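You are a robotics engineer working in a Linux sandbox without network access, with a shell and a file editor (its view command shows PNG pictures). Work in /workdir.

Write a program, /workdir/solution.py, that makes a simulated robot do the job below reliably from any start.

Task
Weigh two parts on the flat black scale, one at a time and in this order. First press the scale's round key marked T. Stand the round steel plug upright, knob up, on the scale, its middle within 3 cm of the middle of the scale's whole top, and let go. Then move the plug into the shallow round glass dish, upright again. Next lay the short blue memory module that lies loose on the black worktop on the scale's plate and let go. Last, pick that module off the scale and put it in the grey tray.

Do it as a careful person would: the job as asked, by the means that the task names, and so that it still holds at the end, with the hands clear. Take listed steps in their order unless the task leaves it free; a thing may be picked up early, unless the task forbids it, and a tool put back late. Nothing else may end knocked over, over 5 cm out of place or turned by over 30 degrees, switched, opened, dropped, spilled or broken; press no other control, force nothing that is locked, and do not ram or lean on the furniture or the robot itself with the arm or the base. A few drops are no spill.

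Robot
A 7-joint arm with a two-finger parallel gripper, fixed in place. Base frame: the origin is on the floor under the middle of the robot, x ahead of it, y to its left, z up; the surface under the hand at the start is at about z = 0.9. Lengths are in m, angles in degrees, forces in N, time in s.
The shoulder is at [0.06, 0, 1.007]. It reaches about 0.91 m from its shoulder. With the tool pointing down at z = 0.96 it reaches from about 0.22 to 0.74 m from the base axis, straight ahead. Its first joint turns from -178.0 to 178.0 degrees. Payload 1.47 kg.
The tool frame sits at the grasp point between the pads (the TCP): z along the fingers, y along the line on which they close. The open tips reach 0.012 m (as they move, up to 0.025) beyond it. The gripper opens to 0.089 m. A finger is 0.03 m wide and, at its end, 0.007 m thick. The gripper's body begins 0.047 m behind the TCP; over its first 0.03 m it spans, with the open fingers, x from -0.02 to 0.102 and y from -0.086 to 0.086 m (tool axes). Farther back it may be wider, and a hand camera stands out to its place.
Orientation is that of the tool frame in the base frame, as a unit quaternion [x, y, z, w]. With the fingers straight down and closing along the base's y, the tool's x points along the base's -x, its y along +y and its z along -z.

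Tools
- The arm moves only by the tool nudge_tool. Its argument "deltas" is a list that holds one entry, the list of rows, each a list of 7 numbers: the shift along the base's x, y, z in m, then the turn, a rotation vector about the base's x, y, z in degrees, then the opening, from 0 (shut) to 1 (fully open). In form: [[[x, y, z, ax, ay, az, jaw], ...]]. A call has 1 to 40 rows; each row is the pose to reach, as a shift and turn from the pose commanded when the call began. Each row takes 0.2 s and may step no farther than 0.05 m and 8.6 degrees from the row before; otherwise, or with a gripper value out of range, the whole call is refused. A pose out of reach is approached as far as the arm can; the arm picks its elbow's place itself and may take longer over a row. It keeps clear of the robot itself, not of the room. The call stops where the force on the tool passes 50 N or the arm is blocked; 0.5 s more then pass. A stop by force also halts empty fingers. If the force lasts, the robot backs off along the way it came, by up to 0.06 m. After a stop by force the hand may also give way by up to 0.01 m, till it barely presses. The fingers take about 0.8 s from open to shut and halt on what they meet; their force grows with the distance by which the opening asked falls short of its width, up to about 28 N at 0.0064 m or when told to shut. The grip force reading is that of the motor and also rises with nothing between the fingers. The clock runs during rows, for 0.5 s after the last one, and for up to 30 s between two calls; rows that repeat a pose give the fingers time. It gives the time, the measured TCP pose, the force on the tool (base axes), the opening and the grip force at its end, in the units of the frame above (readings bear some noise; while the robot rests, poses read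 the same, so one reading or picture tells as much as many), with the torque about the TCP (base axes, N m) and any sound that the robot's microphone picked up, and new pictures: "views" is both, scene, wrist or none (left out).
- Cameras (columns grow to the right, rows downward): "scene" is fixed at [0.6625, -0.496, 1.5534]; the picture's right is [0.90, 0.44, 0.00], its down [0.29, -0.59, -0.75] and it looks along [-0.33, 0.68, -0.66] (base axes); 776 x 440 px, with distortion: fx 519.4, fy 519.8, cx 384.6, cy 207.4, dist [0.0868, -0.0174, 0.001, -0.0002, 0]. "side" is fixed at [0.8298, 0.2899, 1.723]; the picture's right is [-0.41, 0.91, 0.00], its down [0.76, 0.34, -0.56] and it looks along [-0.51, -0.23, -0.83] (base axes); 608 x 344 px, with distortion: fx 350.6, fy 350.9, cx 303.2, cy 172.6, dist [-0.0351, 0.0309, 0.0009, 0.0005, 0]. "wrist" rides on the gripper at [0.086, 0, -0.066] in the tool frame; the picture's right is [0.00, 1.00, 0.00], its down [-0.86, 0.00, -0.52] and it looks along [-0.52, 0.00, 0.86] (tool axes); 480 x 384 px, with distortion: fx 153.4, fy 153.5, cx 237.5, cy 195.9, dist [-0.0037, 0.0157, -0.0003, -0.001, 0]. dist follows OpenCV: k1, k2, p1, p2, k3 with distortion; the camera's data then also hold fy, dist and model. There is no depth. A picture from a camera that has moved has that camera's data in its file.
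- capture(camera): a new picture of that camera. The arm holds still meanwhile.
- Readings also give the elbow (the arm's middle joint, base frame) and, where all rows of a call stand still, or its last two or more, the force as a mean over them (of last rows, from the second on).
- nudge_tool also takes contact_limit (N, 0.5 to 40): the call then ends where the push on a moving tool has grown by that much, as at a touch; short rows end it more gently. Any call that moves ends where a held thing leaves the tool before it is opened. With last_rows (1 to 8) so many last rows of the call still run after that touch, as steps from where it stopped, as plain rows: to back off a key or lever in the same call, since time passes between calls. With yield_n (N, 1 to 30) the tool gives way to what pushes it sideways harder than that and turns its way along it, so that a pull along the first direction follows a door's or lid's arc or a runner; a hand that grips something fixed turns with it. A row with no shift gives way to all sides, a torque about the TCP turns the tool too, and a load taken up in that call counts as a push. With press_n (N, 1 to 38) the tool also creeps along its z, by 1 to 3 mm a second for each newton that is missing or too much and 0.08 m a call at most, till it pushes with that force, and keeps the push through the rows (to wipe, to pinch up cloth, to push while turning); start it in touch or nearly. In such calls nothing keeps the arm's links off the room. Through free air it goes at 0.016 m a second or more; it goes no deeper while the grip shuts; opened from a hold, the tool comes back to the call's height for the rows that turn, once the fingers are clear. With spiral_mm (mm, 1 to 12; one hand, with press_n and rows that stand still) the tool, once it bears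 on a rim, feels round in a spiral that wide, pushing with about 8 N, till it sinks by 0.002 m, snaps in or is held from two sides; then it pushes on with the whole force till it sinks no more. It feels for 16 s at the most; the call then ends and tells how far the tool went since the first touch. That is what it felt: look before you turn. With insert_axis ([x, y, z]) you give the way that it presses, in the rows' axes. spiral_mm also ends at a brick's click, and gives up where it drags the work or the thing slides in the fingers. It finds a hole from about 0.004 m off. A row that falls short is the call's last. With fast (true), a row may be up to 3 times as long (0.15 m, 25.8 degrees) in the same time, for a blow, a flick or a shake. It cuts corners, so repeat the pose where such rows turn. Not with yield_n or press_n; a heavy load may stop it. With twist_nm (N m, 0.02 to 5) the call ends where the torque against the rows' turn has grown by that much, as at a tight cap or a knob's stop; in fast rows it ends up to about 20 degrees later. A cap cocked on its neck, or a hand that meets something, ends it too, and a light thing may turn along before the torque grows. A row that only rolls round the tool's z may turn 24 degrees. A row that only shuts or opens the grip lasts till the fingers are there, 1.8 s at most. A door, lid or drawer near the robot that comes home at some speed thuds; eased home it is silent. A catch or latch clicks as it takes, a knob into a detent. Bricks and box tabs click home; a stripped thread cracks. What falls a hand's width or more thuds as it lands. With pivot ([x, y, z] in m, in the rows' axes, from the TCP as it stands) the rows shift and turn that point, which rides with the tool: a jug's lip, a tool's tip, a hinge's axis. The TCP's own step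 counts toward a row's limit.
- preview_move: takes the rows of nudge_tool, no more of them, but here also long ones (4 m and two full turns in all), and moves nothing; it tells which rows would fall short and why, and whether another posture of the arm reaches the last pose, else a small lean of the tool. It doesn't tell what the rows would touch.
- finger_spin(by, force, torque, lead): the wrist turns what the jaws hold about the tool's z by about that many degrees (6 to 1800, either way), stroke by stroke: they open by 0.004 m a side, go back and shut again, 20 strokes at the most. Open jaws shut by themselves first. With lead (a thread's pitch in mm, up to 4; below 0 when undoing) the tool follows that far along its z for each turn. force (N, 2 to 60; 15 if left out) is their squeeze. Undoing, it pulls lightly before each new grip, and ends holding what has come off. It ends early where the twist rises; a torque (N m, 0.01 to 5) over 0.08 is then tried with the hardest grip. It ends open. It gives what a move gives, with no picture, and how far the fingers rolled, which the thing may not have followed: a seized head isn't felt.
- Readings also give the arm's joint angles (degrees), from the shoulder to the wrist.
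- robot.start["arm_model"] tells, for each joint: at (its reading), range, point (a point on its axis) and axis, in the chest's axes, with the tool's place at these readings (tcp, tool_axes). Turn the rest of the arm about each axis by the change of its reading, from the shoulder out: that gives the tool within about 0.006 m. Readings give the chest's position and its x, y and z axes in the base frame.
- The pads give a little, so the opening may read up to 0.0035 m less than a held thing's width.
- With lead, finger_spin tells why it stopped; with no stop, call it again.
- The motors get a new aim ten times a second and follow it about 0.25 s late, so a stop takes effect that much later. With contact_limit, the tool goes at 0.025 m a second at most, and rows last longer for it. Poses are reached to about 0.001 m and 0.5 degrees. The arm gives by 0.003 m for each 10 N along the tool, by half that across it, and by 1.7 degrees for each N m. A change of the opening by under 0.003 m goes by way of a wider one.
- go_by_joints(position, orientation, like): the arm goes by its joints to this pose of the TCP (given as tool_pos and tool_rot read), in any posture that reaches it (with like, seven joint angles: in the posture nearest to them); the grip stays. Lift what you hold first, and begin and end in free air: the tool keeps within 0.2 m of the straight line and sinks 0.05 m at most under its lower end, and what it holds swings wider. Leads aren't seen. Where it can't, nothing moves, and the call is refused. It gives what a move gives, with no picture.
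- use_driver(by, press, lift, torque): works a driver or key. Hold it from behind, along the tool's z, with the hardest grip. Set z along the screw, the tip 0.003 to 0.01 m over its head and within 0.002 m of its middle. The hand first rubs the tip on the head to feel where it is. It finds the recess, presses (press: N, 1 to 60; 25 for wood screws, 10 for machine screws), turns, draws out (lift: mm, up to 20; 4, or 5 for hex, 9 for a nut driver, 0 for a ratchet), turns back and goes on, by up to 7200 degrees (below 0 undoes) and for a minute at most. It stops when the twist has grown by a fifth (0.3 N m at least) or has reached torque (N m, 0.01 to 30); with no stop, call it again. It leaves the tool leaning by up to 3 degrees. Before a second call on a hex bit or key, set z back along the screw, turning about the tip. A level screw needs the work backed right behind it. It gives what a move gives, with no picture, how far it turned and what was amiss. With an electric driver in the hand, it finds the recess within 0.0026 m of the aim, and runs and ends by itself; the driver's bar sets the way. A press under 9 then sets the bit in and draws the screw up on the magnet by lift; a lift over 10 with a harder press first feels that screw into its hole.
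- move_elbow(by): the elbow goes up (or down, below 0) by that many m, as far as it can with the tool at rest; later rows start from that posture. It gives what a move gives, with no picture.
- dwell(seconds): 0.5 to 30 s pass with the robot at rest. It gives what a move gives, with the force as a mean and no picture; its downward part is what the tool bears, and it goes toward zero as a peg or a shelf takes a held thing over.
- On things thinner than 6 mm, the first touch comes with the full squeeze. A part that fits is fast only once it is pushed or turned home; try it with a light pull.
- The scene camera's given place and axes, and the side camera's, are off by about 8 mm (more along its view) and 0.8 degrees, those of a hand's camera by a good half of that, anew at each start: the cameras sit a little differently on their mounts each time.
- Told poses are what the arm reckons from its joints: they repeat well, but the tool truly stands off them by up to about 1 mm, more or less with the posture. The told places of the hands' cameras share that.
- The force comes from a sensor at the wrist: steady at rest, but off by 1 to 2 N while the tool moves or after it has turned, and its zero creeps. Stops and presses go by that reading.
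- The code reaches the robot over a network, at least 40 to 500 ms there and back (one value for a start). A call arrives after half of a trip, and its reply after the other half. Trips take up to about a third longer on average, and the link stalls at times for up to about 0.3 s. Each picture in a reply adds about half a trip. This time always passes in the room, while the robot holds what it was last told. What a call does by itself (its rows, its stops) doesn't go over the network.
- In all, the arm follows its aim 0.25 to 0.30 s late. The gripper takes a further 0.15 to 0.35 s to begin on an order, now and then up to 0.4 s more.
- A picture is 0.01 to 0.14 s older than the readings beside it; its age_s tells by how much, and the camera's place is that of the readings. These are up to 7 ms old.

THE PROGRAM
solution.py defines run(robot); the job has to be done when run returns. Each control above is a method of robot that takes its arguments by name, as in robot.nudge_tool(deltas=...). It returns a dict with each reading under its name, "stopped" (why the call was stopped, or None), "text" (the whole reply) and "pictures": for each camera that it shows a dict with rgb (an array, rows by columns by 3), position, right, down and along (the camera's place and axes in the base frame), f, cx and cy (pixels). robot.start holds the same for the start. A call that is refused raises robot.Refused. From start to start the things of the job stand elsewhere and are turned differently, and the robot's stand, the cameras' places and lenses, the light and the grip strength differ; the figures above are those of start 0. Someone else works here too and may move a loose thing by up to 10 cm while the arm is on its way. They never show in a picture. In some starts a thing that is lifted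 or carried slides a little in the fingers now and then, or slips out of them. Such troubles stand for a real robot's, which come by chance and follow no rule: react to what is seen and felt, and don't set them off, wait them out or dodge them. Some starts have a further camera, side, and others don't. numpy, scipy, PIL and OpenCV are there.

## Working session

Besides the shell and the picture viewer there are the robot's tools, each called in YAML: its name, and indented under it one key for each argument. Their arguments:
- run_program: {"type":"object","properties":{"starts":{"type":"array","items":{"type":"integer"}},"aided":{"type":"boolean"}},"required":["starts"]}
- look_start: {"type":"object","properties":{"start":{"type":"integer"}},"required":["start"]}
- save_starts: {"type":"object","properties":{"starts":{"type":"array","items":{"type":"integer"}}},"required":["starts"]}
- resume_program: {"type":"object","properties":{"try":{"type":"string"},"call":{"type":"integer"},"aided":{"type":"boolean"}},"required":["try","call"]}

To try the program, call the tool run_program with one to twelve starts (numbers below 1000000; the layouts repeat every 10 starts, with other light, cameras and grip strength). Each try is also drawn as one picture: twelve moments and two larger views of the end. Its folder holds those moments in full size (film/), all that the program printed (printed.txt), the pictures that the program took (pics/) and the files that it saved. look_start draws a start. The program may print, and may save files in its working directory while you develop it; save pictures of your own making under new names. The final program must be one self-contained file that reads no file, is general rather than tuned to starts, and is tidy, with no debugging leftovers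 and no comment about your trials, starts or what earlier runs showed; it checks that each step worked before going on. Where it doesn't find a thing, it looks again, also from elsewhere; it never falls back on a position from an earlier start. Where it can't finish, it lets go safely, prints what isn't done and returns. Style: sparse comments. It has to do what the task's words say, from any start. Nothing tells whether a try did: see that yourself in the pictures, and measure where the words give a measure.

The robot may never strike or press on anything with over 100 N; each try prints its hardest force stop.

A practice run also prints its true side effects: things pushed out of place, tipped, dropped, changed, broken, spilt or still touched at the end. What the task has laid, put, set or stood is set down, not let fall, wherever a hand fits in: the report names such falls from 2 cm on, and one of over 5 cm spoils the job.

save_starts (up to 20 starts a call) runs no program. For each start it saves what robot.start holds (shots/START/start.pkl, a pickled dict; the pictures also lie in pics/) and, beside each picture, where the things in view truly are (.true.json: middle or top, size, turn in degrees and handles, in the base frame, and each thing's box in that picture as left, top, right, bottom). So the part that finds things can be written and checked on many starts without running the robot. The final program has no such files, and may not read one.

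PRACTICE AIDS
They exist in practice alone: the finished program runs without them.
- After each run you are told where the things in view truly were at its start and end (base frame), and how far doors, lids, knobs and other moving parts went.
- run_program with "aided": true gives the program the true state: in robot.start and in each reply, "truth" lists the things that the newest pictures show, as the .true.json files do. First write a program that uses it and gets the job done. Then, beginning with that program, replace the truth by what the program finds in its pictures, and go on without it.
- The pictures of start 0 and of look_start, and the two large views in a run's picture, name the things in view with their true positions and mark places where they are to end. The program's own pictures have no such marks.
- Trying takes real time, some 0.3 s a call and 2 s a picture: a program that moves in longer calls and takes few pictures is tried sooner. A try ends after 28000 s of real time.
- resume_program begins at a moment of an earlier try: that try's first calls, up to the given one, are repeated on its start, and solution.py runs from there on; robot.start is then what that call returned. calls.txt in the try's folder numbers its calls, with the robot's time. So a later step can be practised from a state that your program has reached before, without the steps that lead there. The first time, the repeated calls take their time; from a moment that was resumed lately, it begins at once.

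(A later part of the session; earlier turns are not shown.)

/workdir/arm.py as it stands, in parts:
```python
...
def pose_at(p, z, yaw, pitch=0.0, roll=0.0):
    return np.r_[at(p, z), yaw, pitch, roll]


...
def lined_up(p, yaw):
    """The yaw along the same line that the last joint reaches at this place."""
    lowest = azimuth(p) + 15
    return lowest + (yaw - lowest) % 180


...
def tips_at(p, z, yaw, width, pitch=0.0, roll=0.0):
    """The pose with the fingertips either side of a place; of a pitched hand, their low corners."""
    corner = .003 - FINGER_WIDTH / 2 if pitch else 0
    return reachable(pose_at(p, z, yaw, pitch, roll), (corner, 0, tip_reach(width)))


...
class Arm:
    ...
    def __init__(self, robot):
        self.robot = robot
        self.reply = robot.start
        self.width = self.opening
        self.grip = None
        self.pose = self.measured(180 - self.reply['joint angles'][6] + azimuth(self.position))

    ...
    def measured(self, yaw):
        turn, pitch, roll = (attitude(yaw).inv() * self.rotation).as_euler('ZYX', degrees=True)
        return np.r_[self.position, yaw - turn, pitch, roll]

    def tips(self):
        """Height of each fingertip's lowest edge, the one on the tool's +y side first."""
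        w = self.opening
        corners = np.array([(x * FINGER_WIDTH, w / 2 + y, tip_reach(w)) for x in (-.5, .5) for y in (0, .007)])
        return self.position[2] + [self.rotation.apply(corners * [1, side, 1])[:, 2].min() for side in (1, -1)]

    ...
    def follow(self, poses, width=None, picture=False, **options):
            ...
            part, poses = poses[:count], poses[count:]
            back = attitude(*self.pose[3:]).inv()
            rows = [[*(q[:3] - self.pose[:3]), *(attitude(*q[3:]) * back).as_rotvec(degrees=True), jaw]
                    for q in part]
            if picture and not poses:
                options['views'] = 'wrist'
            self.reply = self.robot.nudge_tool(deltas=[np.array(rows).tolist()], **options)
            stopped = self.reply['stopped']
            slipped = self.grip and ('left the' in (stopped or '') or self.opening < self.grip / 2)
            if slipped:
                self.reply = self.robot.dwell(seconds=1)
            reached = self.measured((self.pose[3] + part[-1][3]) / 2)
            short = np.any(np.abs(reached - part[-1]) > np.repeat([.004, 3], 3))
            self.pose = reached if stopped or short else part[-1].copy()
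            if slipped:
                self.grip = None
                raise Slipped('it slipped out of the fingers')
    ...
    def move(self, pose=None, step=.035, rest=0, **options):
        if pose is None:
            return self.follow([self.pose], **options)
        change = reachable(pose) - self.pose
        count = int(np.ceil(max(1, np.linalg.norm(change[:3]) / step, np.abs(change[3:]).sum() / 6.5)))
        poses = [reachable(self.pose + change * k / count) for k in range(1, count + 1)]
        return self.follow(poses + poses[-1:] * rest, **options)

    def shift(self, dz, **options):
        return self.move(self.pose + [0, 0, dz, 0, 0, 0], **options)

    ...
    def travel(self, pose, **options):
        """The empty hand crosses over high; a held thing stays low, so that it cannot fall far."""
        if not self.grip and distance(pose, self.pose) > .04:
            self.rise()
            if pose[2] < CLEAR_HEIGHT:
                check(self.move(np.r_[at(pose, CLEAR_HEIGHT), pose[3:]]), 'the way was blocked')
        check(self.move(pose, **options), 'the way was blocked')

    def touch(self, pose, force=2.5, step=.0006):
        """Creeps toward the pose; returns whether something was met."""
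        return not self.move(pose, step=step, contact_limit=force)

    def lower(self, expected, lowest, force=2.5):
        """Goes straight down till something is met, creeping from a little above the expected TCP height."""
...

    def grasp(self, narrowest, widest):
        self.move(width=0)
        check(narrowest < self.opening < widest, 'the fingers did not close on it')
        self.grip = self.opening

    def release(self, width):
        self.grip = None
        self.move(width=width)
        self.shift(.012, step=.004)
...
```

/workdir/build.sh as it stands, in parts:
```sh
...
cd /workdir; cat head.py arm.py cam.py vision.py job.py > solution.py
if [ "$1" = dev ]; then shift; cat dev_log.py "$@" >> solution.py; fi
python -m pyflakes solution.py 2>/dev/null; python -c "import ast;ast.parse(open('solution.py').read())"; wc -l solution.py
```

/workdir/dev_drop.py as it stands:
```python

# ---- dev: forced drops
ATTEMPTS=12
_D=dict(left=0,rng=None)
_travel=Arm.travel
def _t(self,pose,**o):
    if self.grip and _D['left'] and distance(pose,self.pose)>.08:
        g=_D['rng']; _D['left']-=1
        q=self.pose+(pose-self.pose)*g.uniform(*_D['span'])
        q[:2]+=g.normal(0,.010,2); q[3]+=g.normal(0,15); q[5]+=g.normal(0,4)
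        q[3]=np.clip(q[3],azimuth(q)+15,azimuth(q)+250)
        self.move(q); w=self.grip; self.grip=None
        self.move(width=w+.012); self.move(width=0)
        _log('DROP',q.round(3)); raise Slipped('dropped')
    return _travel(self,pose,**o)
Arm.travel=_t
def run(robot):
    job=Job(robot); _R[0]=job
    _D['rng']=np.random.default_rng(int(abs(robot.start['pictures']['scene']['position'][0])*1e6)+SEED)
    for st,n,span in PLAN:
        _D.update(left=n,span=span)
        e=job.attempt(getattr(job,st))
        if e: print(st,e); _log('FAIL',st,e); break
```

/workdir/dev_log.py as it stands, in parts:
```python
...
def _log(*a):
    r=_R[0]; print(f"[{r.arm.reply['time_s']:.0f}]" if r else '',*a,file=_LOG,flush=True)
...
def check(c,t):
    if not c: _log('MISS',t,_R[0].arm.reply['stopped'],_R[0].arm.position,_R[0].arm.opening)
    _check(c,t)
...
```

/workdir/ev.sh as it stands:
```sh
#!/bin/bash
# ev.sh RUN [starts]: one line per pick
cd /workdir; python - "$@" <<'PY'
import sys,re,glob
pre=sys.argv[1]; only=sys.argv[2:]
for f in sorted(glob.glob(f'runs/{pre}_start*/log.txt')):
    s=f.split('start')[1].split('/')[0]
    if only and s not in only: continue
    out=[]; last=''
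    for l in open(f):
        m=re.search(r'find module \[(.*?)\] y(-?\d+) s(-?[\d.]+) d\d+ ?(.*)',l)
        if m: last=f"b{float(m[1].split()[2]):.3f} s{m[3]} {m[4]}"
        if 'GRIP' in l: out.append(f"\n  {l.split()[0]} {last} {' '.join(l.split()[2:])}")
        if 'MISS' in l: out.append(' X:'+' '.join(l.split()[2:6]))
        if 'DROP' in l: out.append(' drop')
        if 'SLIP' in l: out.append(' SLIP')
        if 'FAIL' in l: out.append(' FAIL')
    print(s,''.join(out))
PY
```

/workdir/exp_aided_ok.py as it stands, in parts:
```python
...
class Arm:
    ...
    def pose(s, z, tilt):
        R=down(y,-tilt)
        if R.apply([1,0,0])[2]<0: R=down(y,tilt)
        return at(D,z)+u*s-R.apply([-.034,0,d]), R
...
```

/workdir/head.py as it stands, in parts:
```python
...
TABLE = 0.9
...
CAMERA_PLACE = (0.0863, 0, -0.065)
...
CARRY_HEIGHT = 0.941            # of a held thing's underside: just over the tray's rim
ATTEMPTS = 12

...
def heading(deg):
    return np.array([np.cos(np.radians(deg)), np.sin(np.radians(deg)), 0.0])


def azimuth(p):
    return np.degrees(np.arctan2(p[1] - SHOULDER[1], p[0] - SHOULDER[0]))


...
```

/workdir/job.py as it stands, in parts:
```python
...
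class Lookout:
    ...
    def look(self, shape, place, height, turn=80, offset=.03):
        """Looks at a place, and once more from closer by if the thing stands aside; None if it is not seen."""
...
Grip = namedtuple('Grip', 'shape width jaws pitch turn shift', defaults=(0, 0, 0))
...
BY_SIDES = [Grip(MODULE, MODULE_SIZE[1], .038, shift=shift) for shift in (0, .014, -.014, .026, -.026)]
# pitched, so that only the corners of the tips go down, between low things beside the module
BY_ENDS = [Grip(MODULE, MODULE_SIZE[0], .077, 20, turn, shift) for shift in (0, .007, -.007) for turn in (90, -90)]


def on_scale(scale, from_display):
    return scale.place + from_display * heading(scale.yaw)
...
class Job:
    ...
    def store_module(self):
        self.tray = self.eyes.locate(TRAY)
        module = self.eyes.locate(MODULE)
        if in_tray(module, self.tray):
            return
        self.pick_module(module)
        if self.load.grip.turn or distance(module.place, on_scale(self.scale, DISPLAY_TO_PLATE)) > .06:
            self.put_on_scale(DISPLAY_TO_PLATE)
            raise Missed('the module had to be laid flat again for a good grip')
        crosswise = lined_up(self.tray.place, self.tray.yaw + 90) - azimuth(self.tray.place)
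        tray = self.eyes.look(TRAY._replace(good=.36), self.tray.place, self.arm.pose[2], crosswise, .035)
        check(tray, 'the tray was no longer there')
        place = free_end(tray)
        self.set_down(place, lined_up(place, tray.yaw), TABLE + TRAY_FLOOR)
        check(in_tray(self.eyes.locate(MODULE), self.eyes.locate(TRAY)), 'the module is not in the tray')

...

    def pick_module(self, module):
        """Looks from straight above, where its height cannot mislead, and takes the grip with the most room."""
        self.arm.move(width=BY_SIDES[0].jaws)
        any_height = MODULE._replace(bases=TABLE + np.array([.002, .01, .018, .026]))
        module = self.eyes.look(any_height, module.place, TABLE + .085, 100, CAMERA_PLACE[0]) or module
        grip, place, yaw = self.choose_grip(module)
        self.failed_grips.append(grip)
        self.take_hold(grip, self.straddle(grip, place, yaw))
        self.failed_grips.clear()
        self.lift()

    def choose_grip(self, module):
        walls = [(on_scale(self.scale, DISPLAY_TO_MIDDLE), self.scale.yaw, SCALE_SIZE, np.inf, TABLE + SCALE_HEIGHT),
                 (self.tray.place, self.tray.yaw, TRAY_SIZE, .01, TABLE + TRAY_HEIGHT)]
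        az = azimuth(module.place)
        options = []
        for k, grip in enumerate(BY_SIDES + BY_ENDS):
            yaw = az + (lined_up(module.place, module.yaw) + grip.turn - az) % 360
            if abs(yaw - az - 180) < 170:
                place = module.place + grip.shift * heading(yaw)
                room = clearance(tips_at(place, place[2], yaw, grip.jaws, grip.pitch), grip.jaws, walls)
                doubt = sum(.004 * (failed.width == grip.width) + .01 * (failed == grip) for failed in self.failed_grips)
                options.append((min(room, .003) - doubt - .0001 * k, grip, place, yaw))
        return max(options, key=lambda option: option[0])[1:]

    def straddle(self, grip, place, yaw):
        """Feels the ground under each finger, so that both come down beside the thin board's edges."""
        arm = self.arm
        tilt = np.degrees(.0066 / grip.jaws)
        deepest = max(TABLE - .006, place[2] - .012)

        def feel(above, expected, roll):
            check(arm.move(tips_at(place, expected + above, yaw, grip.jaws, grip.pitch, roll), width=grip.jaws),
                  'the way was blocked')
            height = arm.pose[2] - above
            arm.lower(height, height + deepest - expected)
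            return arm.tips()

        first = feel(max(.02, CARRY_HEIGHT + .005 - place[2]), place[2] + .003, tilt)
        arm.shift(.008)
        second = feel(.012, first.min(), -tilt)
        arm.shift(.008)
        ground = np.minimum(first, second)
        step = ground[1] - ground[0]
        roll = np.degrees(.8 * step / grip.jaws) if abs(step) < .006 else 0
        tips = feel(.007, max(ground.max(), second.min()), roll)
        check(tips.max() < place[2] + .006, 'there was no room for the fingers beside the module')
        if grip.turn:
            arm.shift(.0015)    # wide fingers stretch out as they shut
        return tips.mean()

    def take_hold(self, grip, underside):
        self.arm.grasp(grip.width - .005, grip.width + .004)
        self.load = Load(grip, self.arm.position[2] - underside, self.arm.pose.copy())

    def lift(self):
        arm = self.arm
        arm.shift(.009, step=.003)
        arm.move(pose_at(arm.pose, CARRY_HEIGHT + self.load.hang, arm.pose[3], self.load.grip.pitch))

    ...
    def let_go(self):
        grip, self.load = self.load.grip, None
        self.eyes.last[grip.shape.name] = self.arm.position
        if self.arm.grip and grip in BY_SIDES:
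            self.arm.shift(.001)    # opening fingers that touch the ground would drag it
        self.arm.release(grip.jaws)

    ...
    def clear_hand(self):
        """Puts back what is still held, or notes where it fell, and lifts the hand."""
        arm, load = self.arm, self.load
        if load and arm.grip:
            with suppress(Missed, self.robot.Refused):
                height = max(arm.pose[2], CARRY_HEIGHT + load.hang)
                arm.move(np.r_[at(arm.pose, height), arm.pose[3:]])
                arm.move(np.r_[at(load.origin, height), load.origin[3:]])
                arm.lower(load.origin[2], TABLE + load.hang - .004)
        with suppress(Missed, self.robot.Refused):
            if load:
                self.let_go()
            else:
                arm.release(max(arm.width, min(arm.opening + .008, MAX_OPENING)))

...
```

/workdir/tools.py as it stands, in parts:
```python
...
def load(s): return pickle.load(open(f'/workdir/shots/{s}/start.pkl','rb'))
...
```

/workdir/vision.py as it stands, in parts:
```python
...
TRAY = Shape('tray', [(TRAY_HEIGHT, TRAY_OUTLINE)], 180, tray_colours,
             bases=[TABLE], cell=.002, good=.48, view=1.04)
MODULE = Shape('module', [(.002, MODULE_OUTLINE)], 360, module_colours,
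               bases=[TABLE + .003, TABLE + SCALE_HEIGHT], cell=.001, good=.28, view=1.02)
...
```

```bash
cd /workdir
python - <<'E'
def sub(f,a,b):
    s=open(f).read(); assert s.count(a)==1,(f,a,s.count(a)); open(f,'w').write(s.replace(a,b))
sub('arm.py',"        self.grip = None\n        self.pose = self.measured(180","        self.holding = False\n        self.pose = self.measured(180")
sub('arm.py',"slipped = self.grip and ('left the' in (stopped or '') or self.opening < self.grip / 2)","slipped = self.holding and ('left the' in (stopped or '') or self.opening < self.width + .002)")
sub('arm.py',"                self.grip = None\n                raise Slipped","                self.holding = False\n                raise Slipped")
sub('arm.py',"if not self.grip and distance","if not self.holding and distance")
sub('arm.py','''    def grasp(self, narrowest, widest):
        self.move(width=0)
        check(narrowest < self.opening < widest, 'the fingers did not close on it')
        self.grip = self.opening

    def release(self, width):
        self.grip = None
''','''    def grasp(self, width):
        """Squeezes with full force, but does not sweep on if nothing is there."""
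        self.move(width=width - .012)
        check(width - .008 < self.opening < width + .004, 'the fingers did not close on it')
        self.holding = True

    def release(self, width):
        self.holding = False
''')
s=open('job.py').read()
s=s.replace("self.arm.grasp(grip.width - .005, grip.width + .004)","self.arm.grasp(grip.width)")
s=s.replace("if self.arm.grip and grip in","if self.arm.holding and grip in").replace("if load and arm.grip:","if load and arm.holding:")
s=s.replace('''for shift in (0, .007, -.007) for turn in (90, -90)]
''','''for shift in (0, .007, -.007) for turn in (90, -90)]
BY_CORNERS = [Grip(MODULE, width, width + .009, 0, turn)
              for width, turn in ((.068, 90), (.0727, 78), (.0727, 102), (.0743, 66), (.0743, 114))]
''')
s=s.replace("enumerate(BY_SIDES + BY_ENDS)","enumerate(BY_SIDES + BY_ENDS + BY_CORNERS)")
s=s.replace("doubt = sum(.004 * (failed.width == grip.width) + .01 * (failed == grip) for failed in self.failed_grips)",
 "doubt = sum(.004 * (abs(failed.width - grip.width) < .01) + .01 * (failed == grip)\n                            for failed in self.failed_grips)")
i=s.index('    def pick_module'); j=s.index('    def choose_grip')
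s=s[:i]+'''    def pick_module(self, module):
        module = self.from_above(module)
        grip, place, yaw = self.choose_grip(module)
        try:
            self.take_hold(grip, self.straddle(grip, place, yaw))
        except Missed:
            self.failed_grips.append(grip)
            if grip not in BY_SIDES:
                self.arm.release(grip.jaws)
                self.draw_forward(self.from_above(module))
            raise
        self.failed_grips.clear()
        self.lift()

    def from_above(self, module):
        """Looks again from straight above, where a raised or leaning module does not seem shifted."""
        self.arm.move(width=BY_SIDES[0].jaws)
        any_height = MODULE._replace(bases=TABLE + np.array([.002, .01, .018, .026]))
        return self.eyes.look(any_height, module.place, TABLE + .085, 100, CAMERA_PLACE[0]) or module

    def draw_forward(self, module):
        """Slides a hemmed-in module a little toward the bench's front, with the fingertips on its back."""
        arm = self.arm
        yaw = lined_up(module.place, self.scale.yaw + 90)
        arm.travel(tips_at(module.place, CARRY_HEIGHT + .005, yaw, 0), width=0)
        height = tips_at(module.place, module.place[2], yaw, 0)[2]
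        if arm.lower(height, height - .006) and arm.tips().max() < TABLE + .006:
            arm.shift(-.002)
            arm.touch(arm.pose - np.r_[.03 * heading(self.scale.yaw), 0, 0, 0], 6, .002)

'''+s[j:]
s=s.replace('''    def choose_grip(self, module):
''','''    def choose_grip(self, module):
        """The grip, its place and its yaw that leave the fingers most room and have not failed yet."""
''')
s=s.replace("if self.load.grip.turn or distance","if self.load.grip not in BY_SIDES or distance")
s=s.replace("        if grip.turn:\n            arm.shift(.0015)","        if grip not in BY_SIDES:\n            arm.shift(.0015)")
s=s.replace('''        crosswise = lined_up(self.tray.place, self.tray.yaw + 90) - azimuth(self.tray.place)
        tray = self.eyes.look(TRAY._replace(good=.36), self.tray.place, self.arm.pose[2], crosswise, .035)
''','''        arm, tray = self.arm, self.tray
        end_first = lined_up(tray.place, self.scale.yaw + 90)    # so it cannot drop between scale and tray
        for place in (arm.position, tray.place):
            arm.travel(pose_at(place, arm.pose[2], end_first))
        crosswise = lined_up(tray.place, tray.yaw + 90) - azimuth(tray.place)
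        tray = self.eyes.look(TRAY._replace(good=.36), tray.place, arm.pose[2], crosswise, .035)
''')
open('job.py','w').write(s)
sub('head.py',"ATTEMPTS = 12","ATTEMPTS = 15")
s=open('dev_drop.py').read()
s=s.replace("if self.grip and _D","if self.holding and _D").replace("w=self.grip; self.grip=None","w=self.opening; self.holding=False").replace("ATTEMPTS=12\n","")
s=s.replace("self.move(width=0)\n        _log","self.move(width=w-.012)\n        _log")
open('dev_drop.py','w').write(s)
s=open('dev_log.py').read()
s+='''
_df=Job.draw_forward
def _d(self,m):
    _log('  DRAG',m.place.round(3)); return _df(self,m)
Job.draw_forward=_d
'''
open('dev_log.py','w').write(s)
E
sed -i "s/        if 'DROP' in l: out.append(' drop')/        if 'DROP' in l: out.append(' drop')\n        if 'DRAG' in l: out.append(' drag')/" ev.sh
grep -n "\.grip\b" job.py arm.py | grep -v "load.grip"
cat > dev_args.py <<'E'

SEED=2
PLAN=[('get_ready',0,0),('weigh_module',1,(.35,.55)),('store_module',1,(.3,.75)),('weigh_module',1,(.3,.7))]
E
./build.sh dev dev_args.py dev_drop.py
```

```text
1033 solution.py
```

run_program:
  starts: [0,10,4,14,5,15,3,9]
  aided: true

```text
start 0: the program ran to its end; ended at 537 s after 254 calls; force stops 0; side effects: scale was pushed out of place; picture: runs/018_start0/film.png
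truly, at the start (base frame, m): bench scale tare button middle [0.579, -0.135, 0.919], slid to -0.0 (shut 0.0, open 0.002); plug middle [0.38, 0.026, 0.913], turned -108.0 degrees; bench scale pan top [0.614, -0.023, 0.918], turned -45.0 degrees; glass dish middle [0.362, 0.291, 0.907], turned 13.0 degrees; laptop memory module middle [0.596, 0.233, 0.905], turned 117.0 degrees; laptop tray middle [0.476, 0.162, 0.916], turned 146.0 degrees; white vent plug middle [0.46, 0.53, 1.014], turned -45.0 degrees; white vent plug middle [0.502, 0.5, 1.034], turned -45.0 degrees; blue ported cap middle [0.513, 0.501, 0.976], turned -45.0 degrees; blue ported cap middle [0.469, 0.54, 0.966], turned -45.0 degrees; memory module middle [0.422, 0.48, 0.933], turned -71.0 degrees; bluish PTFE tubing middle [0.523, 0.547, 1.047]; memory module middle [0.394, 0.495, 0.919], turned -71.0 degrees; memory module middle [0.407, 0.491, 0.919], turned -71.0 degrees; memory module middle [0.432, 0.485, 0.92], turned -71.0 degrees; slotted board rack middle [0.418, 0.493, 0.915], turned -71.0 degrees
truly, at the end (base frame, m): bench scale tare button middle [0.623, -0.257, 0.923], slid to -0.0 (shut 0.0, open 0.002); plug middle [0.38, 0.026, 0.913], turned -108.0 degrees; bench scale pan top [0.654, -0.143, 0.921], turned -43.0 degrees; glass dish middle [0.362, 0.291, 0.907], turned 13.0 degrees; laptop memory module middle [0.655, -0.142, 0.923], turned 67.0 degrees; laptop tray middle [0.476, 0.161, 0.916], turned 146.0 degrees; bench scale middle [0.642, -0.156, 0.912], turned -43.0 degrees; pump plug middle [0.802, -0.156, 1.07], turned -45.0 degrees; laptop memory module middle [0.516, 0.157, 0.905], turned 153.0 degrees; pump cord middle [0.817, 0.142, 0.918]
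truly, parts that move: bench scale tare button slides from 0 (shut) to 2 (open) mm: -0 at the start, -0 to -0 on the way, -0 at the end; white tube clamp turns from 0 (shut) to 60 (open) degrees: -0 at the start, -0 to -0 on the way, -0 at the end; tube clamp catch slides from 0 (shut) to 5 (open) mm: -0 at the start, -0 to -0 on the way, -0 at the end; max key slides from 0 (shut) to 2 (open) mm: -0 at the start, -0 to -0 on the way, -0 at the end; pump power switch turns from -14 (shut) to 14 (open) degrees: 14 at the start, 14 to 14 on the way, 14 at the end; zero key slides from 0 (shut) to 2 (open) mm: -0 at the start, -0 to -0 on the way, -0 at the end; reverse key slides from 0 (shut) to 2 (open) mm: -0 at the start, -0 to -0 on the way, -0 at the end

start 10: the program ran to its end; ended at 568 s after 282 calls; force stops 0; side effects: scale was pushed out of place; picture: runs/018_start10/film.png
truly, at the start (base frame, m): bench scale tare button middle [0.579, -0.135, 0.919], slid to -0.0 (shut 0.0, open 0.002); plug middle [0.38, 0.026, 0.913], turned -108.0 degrees; bench scale pan top [0.614, -0.022, 0.918], turned -45.0 degrees; glass dish middle [0.362, 0.291, 0.907], turned 13.0 degrees; laptop memory module middle [0.596, 0.233, 0.905], turned 117.0 degrees; laptop tray middle [0.476, 0.162, 0.916], turned 146.0 degrees; bench scale middle [0.601, -0.035, 0.909], turned -45.0 degrees; pump plug middle [0.802, -0.155, 1.07], turned -45.0 degrees; laptop memory module middle [0.516, 0.158, 0.905], turned 153.0 degrees
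truly, at the end (base frame, m): bench scale tare button middle [0.655, -0.194, 0.919], slid to -0.0 (shut 0.0, open 0.002); plug middle [0.38, 0.026, 0.913], turned -108.0 degrees; bench scale pan top [0.674, -0.078, 0.918], turned -37.0 degrees; glass dish middle [0.362, 0.291, 0.907], turned 13.0 degrees; laptop memory module middle [0.675, -0.077, 0.92], turned 73.0 degrees; laptop tray middle [0.472, 0.164, 0.916], turned 147.0 degrees; bench scale middle [0.664, -0.092, 0.909], turned -37.0 degrees; pump plug middle [0.802, -0.155, 1.07], turned -45.0 degrees; laptop memory module middle [0.512, 0.16, 0.905], turned 154.0 degrees; pump cord middle [0.83, 0.139, 0.918]; memory module middle [0.591, 0.255, 0.902], turned -54.0 degrees; thick silicone tubing middle [0.761, 0.295, 1.023]
truly, parts that move: bench scale tare button slides from 0 (shut) to 2 (open) mm: -0 at the start, -0 to -0 on the way, -0 at the end; white tube clamp turns from 0 (shut) to 60 (open) degrees: -0 at the start, -0 to -0 on the way, -0 at the end; pump rotor turns from 0 (shut) to 360 (open) degrees: -0 at the start, -0 to -0 on the way, -0 at the end; tube clamp catch slides from 0 (shut) to 5 (open) mm: -0 at the start, -0 to -0 on the way, -0 at the end
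SLIP [ 0.6136 -0.0216  0.9671]

start 4: the program ran to its end; ended at 394 s after 183 calls; force stops 0; side effects: none; picture: runs/018_start4/film.png
truly, at the start (base frame, m): bench scale tare button middle [0.615, -0.17, 0.919], slid to -0.0 (shut 0.0, open 0.002); plug middle [0.418, -0.019, 0.913], turned 57.0 degrees; bench scale pan top [0.649, -0.058, 0.918], turned -45.0 degrees; glass dish middle [0.268, 0.231, 0.907], turned -164.0 degrees; laptop memory module middle [0.631, 0.198, 0.905], turned 117.0 degrees; laptop tray middle [0.496, 0.127, 0.916], turned -26.0 degrees; laptop memory module middle [0.455, 0.126, 0.905], turned -19.0 degrees; memory module middle [0.63, 0.221, 0.902], turned -54.0 degrees; luer collar middle [0.647, 0.372, 1.136], turned -46.0 degrees; memory module middle [0.634, 0.262, 0.901], turned -54.0 degrees; flow cell middle [0.563, 0.383, 0.943], turned -66.0 degrees; bench scale middle [0.636, -0.07, 0.909], turned -45.0 degrees; thick silicone tubing middle [0.638, 0.39, 1.087]; memory module middle [0.458, 0.445, 0.933], turned -71.0 degrees; white vent plug middle [0.537, 0.464, 1.034], turned -45.0 degrees; thin PTFE tubing middle [0.717, 0.337, 1.154]
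truly, at the end (base frame, m): bench scale tare button middle [0.615, -0.17, 0.919], slid to -0.0 (shut 0.0, open 0.002); plug middle [0.418, -0.019, 0.913], turned 57.0 degrees; bench scale pan top [0.649, -0.058, 0.918], turned -45.0 degrees; glass dish middle [0.268, 0.231, 0.907], turned -164.0 degrees; laptop memory module middle [0.651, -0.054, 0.92], turned -16.0 degrees; laptop tray middle [0.497, 0.128, 0.916], turned -26.0 degrees; bench scale middle [0.636, -0.07, 0.909], turned -45.0 degrees; pump plug middle [0.837, -0.191, 1.07], turned -45.0 degrees; laptop memory module middle [0.459, 0.127, 0.905], turned -19.0 degrees; memory module middle [0.626, 0.219, 0.901], turned -54.0 degrees; pump cord middle [0.849, 0.111, 0.918]; memory module middle [0.634, 0.262, 0.901], turned -54.0 degrees; thick silicone tubing middle [0.723, 0.273, 0.969]; thick silicone tubing middle [0.796, 0.259, 1.023]; white tube clamp middle [0.755, 0.304, 0.988], turned to -0.0 degrees (shut 0.0, open 60.0)
truly, parts that move: bench scale tare button slides from 0 (shut) to 2 (open) mm: -0 at the start, -0 to -0 on the way, -0 at the end; white tube clamp turns from 0 (shut) to 60 (open) degrees: -0 at the start, -0 to -0 on the way, -0 at the end; tube clamp catch slides from 0 (shut) to 5 (open) mm: -0 at the start, -0 to -0 on the way, -0 at the end; run key slides from 0 (shut) to 2 (open) mm: -0 at the start, -0 to -0 on the way, -0 at the end; max key slides from 0 (shut) to 2 (open) mm: -0 at the start, -0 to -0 on the way, -0 at the end; zero key slides from 0 (shut) to 2 (open) mm: -0 at the start, -0 to -0 on the way, -0 at the end; pump power switch turns from -14 (shut) to 14 (open) degrees: 14 at the start, 14 to 14 on the way, 14 at the end
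SLIP [0.5404 0.0673 0.967 ]

start 14: the program ran to its end; ended at 392 s after 195 calls; force stops 0; side effects: laptop tray was pushed out of place; laptop memory was pushed out of place; picture: runs/018_start14/film.png
truly, at the start (base frame, m): bench scale tare button middle [0.615, -0.17, 0.919], slid to -0.0 (shut 0.0, open 0.002); plug middle [0.418, -0.019, 0.913], turned 57.0 degrees; bench scale pan top [0.649, -0.058, 0.918], turned -45.0 degrees; glass dish middle [0.268, 0.231, 0.907], turned -164.0 degrees; laptop memory module middle [0.631, 0.198, 0.905], turned 117.0 degrees; laptop tray middle [0.496, 0.127, 0.916], turned -26.0 degrees; laptop memory module middle [0.455, 0.126, 0.905], turned -19.0 degrees; bench scale middle [0.636, -0.07, 0.909], turned -45.0 degrees; memory module middle [0.63, 0.221, 0.902], turned -54.0 degrees
truly, at the end (base frame, m): bench scale tare button middle [0.61, -0.181, 0.919], slid to -0.0 (shut 0.0, open 0.002); plug middle [0.418, -0.019, 0.913], turned 57.0 degrees; bench scale pan top [0.663, -0.076, 0.918], turned -54.0 degrees; glass dish middle [0.268, 0.231, 0.907], turned -164.0 degrees; laptop memory module middle [0.662, -0.074, 0.92], turned 73.0 degrees; laptop tray middle [0.546, 0.077, 0.916], turned -68.0 degrees; bench scale middle [0.648, -0.086, 0.909], turned -54.0 degrees; pump plug middle [0.837, -0.191, 1.07], turned -45.0 degrees; laptop memory module middle [0.566, 0.144, 0.905], turned -68.0 degrees; memory module middle [0.626, 0.219, 0.901], turned -54.0 degrees; pump cord middle [0.849, 0.111, 0.918]; memory module middle [0.634, 0.262, 0.901], turned -54.0 degrees; thick silicone tubing middle [0.723, 0.273, 0.969]; thick silicone tubing middle [0.796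, 0.259, 1.023]; luer collar middle [0.779, 0.29, 1.092], turned -40.0 degrees; white tube clamp middle [0.755, 0.304, 0.988], turned to -0.0 degrees (shut 0.0, open 60.0)
truly, parts that move: bench scale tare button slides from 0 (shut) to 2 (open) mm: -0 at the start, -0 to -0 on the way, -0 at the end; white tube clamp turns from 0 (shut) to 60 (open) degrees: -0 at the start, -0 to -0 on the way, -0 at the end; tube clamp catch slides from 0 (shut) to 5 (open) mm: -0 at the start, -0 to -0 on the way, -0 at the end; run key slides from 0 (shut) to 2 (open) mm: -0 at the start, -0 to -0 on the way, -0 at the end

start 5: the program ran to its end; ended at 358 s after 169 calls; force stops 0; side effects: none; picture: runs/018_start5/film.png
truly, at the start (base frame, m): bench scale tare button middle [0.579, -0.135, 0.919], slid to -0.0 (shut 0.0, open 0.002); plug middle [0.344, 0.025, 0.913], turned -91.0 degrees; bench scale pan top [0.614, -0.022, 0.918], turned -45.0 degrees; glass dish middle [0.237, 0.269, 0.907], turned 66.0 degrees; laptop memory module middle [0.596, 0.233, 0.905], turned 117.0 degrees; laptop tray middle [0.466, 0.142, 0.916], turned 107.0 degrees; bench scale middle [0.601, -0.035, 0.909], turned -45.0 degrees; laptop memory module middle [0.494, 0.114, 0.905], turned 114.0 degrees; pump plug middle [0.802, -0.155, 1.07], turned -45.0 degrees
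truly, at the end (base frame, m): bench scale tare button middle [0.579, -0.135, 0.919], slid to -0.0 (shut 0.0, open 0.002); plug middle [0.344, 0.025, 0.913], turned -91.0 degrees; bench scale pan top [0.614, -0.022, 0.918], turned -45.0 degrees; glass dish middle [0.237, 0.269, 0.907], turned 66.0 degrees; laptop memory module middle [0.613, -0.022, 0.92], turned -103.0 degrees; laptop tray middle [0.466, 0.142, 0.916], turned 107.0 degrees; bench scale middle [0.601, -0.035, 0.909], turned -45.0 degrees; laptop memory module middle [0.494, 0.114, 0.905], turned 115.0 degrees; pump plug middle [0.802, -0.155, 1.07], turned -45.0 degrees; memory module middle [0.591, 0.254, 0.902], turned -54.0 degrees; pump cord middle [0.813, 0.146, 0.918]; memory module middle [0.598, 0.297, 0.901], turned -54.0 degrees; thick silicone tubing middle [0.688, 0.308, 0.969]; thick silicone tubing middle [0.761, 0.295, 1.023]; white tube clamp middle [0.719, 0.339, 0.988], turned to -0.0 degrees (shut 0.0, open 60.0)
truly, parts that move: bench scale tare button slides from 0 (shut) to 2 (open) mm: -0 at the start, -0 to -0 on the way, -0 at the end; white tube clamp turns from 0 (shut) to 60 (open) degrees: -0 at the start, -0 to -0 on the way, -0 at the end; tube clamp catch slides from 0 (shut) to 5 (open) mm: -0 at the start, -0 to -0 on the way, -0 at the end; pump power switch turns from -14 (shut) to 14 (open) degrees: 14 at the start, 14 to 14 on the way, 14 at the end

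start 15: the program ran to its end; ended at 523 s after 234 calls; force stops 0; side effects: none; picture: runs/018_start15/film.png
truly, at the start (base frame, m): bench scale tare button middle [0.579, -0.135, 0.919], slid to -0.0 (shut 0.0, open 0.002); plug middle [0.344, 0.025, 0.913], turned -91.0 degrees; bench scale pan top [0.614, -0.022, 0.918], turned -45.0 degrees; glass dish middle [0.237, 0.269, 0.907], turned 66.0 degrees; laptop memory module middle [0.596, 0.233, 0.905], turned 117.0 degrees; laptop tray middle [0.466, 0.142, 0.916], turned 107.0 degrees; laptop memory module middle [0.494, 0.114, 0.905], turned 114.0 degrees; bench scale middle [0.601, -0.035, 0.909], turned -45.0 degrees; memory module middle [0.594, 0.256, 0.902], turned -54.0 degrees; memory module middle [0.598, 0.297, 0.901], turned -54.0 degrees; thin PTFE tubing middle [0.572, 0.393, 0.972]; flow cell middle [0.527, 0.418, 0.943], turned -66.0 degrees; luer collar middle [0.612, 0.407, 1.136], turned -46.0 degrees; luer collar middle [0.607, 0.409, 1.056], turned -38.0 degrees; thick silicone tubing middle [0.603, 0.425, 1.087]; thick silicone tubing middle [0.688, 0.308, 0.969]
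truly, at the end (base frame, m): bench scale tare button middle [0.579, -0.135, 0.919], slid to -0.0 (shut 0.0, open 0.002); plug middle [0.344, 0.025, 0.913], turned -91.0 degrees; bench scale pan top [0.614, -0.022, 0.918], turned -45.0 degrees; glass dish middle [0.237, 0.269, 0.907], turned 66.0 degrees; laptop memory module middle [0.613, -0.021, 0.92], turned 78.0 degrees; laptop tray middle [0.467, 0.145, 0.916], turned 110.0 degrees; bench scale middle [0.601, -0.035, 0.909], turned -45.0 degrees; laptop memory module middle [0.504, 0.1, 0.905], turned 112.0 degrees; pump plug middle [0.802, -0.155, 1.07], turned -45.0 degrees; memory module middle [0.591, 0.254, 0.902], turned -54.0 degrees; pump cord middle [0.813, 0.146, 0.918]; memory module middle [0.598, 0.297, 0.901], turned -54.0 degrees; thick silicone tubing middle [0.688, 0.308, 0.969]; thick silicone tubing middle [0.761, 0.295, 1.023]; white tube clamp middle [0.719, 0.339, 0.988], turned to -0.0 degrees (shut 0.0, open 60.0)
truly, parts that move: bench scale tare button slides from 0 (shut) to 2 (open) mm: -0 at the start, -0 to -0 on the way, -0 at the end; white tube clamp turns from 0 (shut) to 60 (open) degrees: -0 at the start, -0 to -0 on the way, -0 at the end; tube clamp catch slides from 0 (shut) to 5 (open) mm: -0 at the start, -0 to -0 on the way, -0 at the end; pump power switch turns from -14 (shut) to 14 (open) degrees: 14 at the start, 14 to 14 on the way, 14 at the end

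start 3: the program ran to its end; ended at 470 s after 224 calls; force stops 0; side effects: scale was pushed out of place; picture: runs/018_start3/film.png
truly, at the start (base frame, m): bench scale tare button middle [0.65, -0.064, 0.919], slid to -0.0 (shut 0.0, open 0.002); plug middle [0.501, 0.059, 0.913], turned -129.0 degrees; bench scale pan top [0.684, 0.048, 0.918], turned -45.0 degrees; glass dish middle [0.334, 0.26, 0.907], turned -64.0 degrees; laptop memory module middle [0.666, 0.304, 0.905], turned 117.0 degrees; laptop tray middle [0.516, 0.219, 0.916], turned -45.0 degrees; laptop memory module middle [0.478, 0.231, 0.905], turned -38.0 degrees; bench scale middle [0.672, 0.036, 0.909], turned -45.0 degrees
truly, at the end (base frame, m): bench scale tare button middle [0.717, -0.143, 0.919], slid to -0.0 (shut 0.0, open 0.002); plug middle [0.501, 0.059, 0.913], turned -129.0 degrees; bench scale pan top [0.732, -0.026, 0.918], turned -35.0 degrees; glass dish middle [0.334, 0.26, 0.907], turned -64.0 degrees; laptop memory module middle [0.732, -0.028, 0.92], turned 78.0 degrees; laptop tray middle [0.515, 0.22, 0.916], turned -45.0 degrees; bench scale middle [0.721, -0.041, 0.909], turned -35.0 degrees; pump plug middle [0.873, -0.084, 1.07], turned -45.0 degrees; pump cord middle [0.897, 0.212, 0.918]; laptop memory module middle [0.478, 0.234, 0.905], turned -38.0 degrees; memory module middle [0.662, 0.325, 0.901], turned -54.0 degrees
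truly, parts that move: bench scale tare button slides from 0 (shut) to 2 (open) mm: -0 at the start, -0 to -0 on the way, -0 at the end; white tube clamp turns from 0 (shut) to 60 (open) degrees: -0 at the start, -0 to -0 on the way, -0 at the end; tube clamp catch slides from 0 (shut) to 5 (open) mm: -0 at the start, -0 to -0 on the way, -0 at the end; right reagent cupboard door turns from 0 (shut) to 108 (open) degrees: 0 at the start, 0 to 0 on the way, 0 at the end
SLIP [0.6867 0.0611 0.9452]
SLIP [0.5199 0.2191 0.9676]

start 9: the program ran to its end; ended at 518 s after 228 calls; force stops 0; side effects: none; picture: runs/018_start9/film.png
truly, at the start (base frame, m): bench scale tare button middle [0.579, -0.135, 0.919], slid to -0.0 (shut 0.0, open 0.002); plug middle [0.338, 0.03, 0.913], turned 30.0 degrees; bench scale pan top [0.614, -0.022, 0.918], turned -45.0 degrees; glass dish middle [0.137, 0.232, 0.907], turned 40.0 degrees; laptop memory module middle [0.596, 0.233, 0.905], turned 117.0 degrees; laptop tray middle [0.445, 0.149, 0.916], turned -45.0 degrees; laptop memory module middle [0.407, 0.161, 0.905], turned -38.0 degrees; bench scale middle [0.601, -0.035, 0.909], turned -45.0 degrees; memory module middle [0.594, 0.256, 0.902], turned -54.0 degrees; pump plug middle [0.802, -0.155, 1.07], turned -45.0 degrees
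truly, at the end (base frame, m): bench scale tare button middle [0.579, -0.135, 0.919], slid to -0.0 (shut 0.0, open 0.002); plug middle [0.338, 0.03, 0.913], turned 30.0 degrees; bench scale pan top [0.614, -0.022, 0.918], turned -45.0 degrees; glass dish middle [0.137, 0.232, 0.907], turned 40.0 degrees; laptop memory module middle [0.615, -0.021, 0.92], turned 77.0 degrees; laptop tray middle [0.446, 0.149, 0.916], turned -45.0 degrees; bench scale middle [0.601, -0.035, 0.909], turned -45.0 degrees; pump plug middle [0.802, -0.155, 1.07], turned -45.0 degrees; laptop memory module middle [0.407, 0.161, 0.905], turned -38.0 degrees; memory module middle [0.591, 0.254, 0.902], turned -54.0 degrees; pump cord middle [0.813, 0.146, 0.918]; memory module middle [0.598, 0.297, 0.901], turned -54.0 degrees; thick silicone tubing middle [0.688, 0.308, 0.969]; thick silicone tubing middle [0.761, 0.295, 1.023]; luer collar middle [0.744, 0.325, 1.092], turned -40.0 degrees; white tube clamp middle [0.719, 0.339, 0.988], turned to -0.0 degrees (shut 0.0, open 60.0)
truly, parts that move: bench scale tare button slides from 0 (shut) to 2 (open) mm: -0 at the start, -0 to -0 on the way, -0 at the end; white tube clamp turns from 0 (shut) to 60 (open) degrees: -0 at the start, -0 to -0 on the way, -0 at the end; pump rotor turns from 0 (shut) to 360 (open) degrees: -0 at the start, -0 to -0 on the way, -0 at the end; tube clamp catch slides from 0 (shut) to 5 (open) mm: -0 at the start, -0 to -0 on the way, -0 at the end
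SLIP [0.5936 0.1278 0.9666]
```

```bash
cd /workdir; ls; ls runs | tail -20
```

```text
arm.py
build.sh
cam.py
dev_args.py
dev_collect.py
dev_drop.py
dev_log.py
dev_resume.py
dev_trace.py
dev_try.py
ev.sh
exp_aided_ok.py
head.py
job.py
lg.sh
mounts.pkl
old
pics
pk.py
runs
shots
solution.py
start0
t0.py
t_cal.py
t_neg.py
t_s2.py
t_survey.py
t_vis.py
tools.py
v
vision.py
015_start7
015_start8
015_start9
016_start0
016_start3
016_start4
016_start5
016_start6
016_start7
016_start8
016_start9
017_start0
018_start0
018_start10
018_start14
018_start15
018_start3
018_start4
018_start5
018_start9
```

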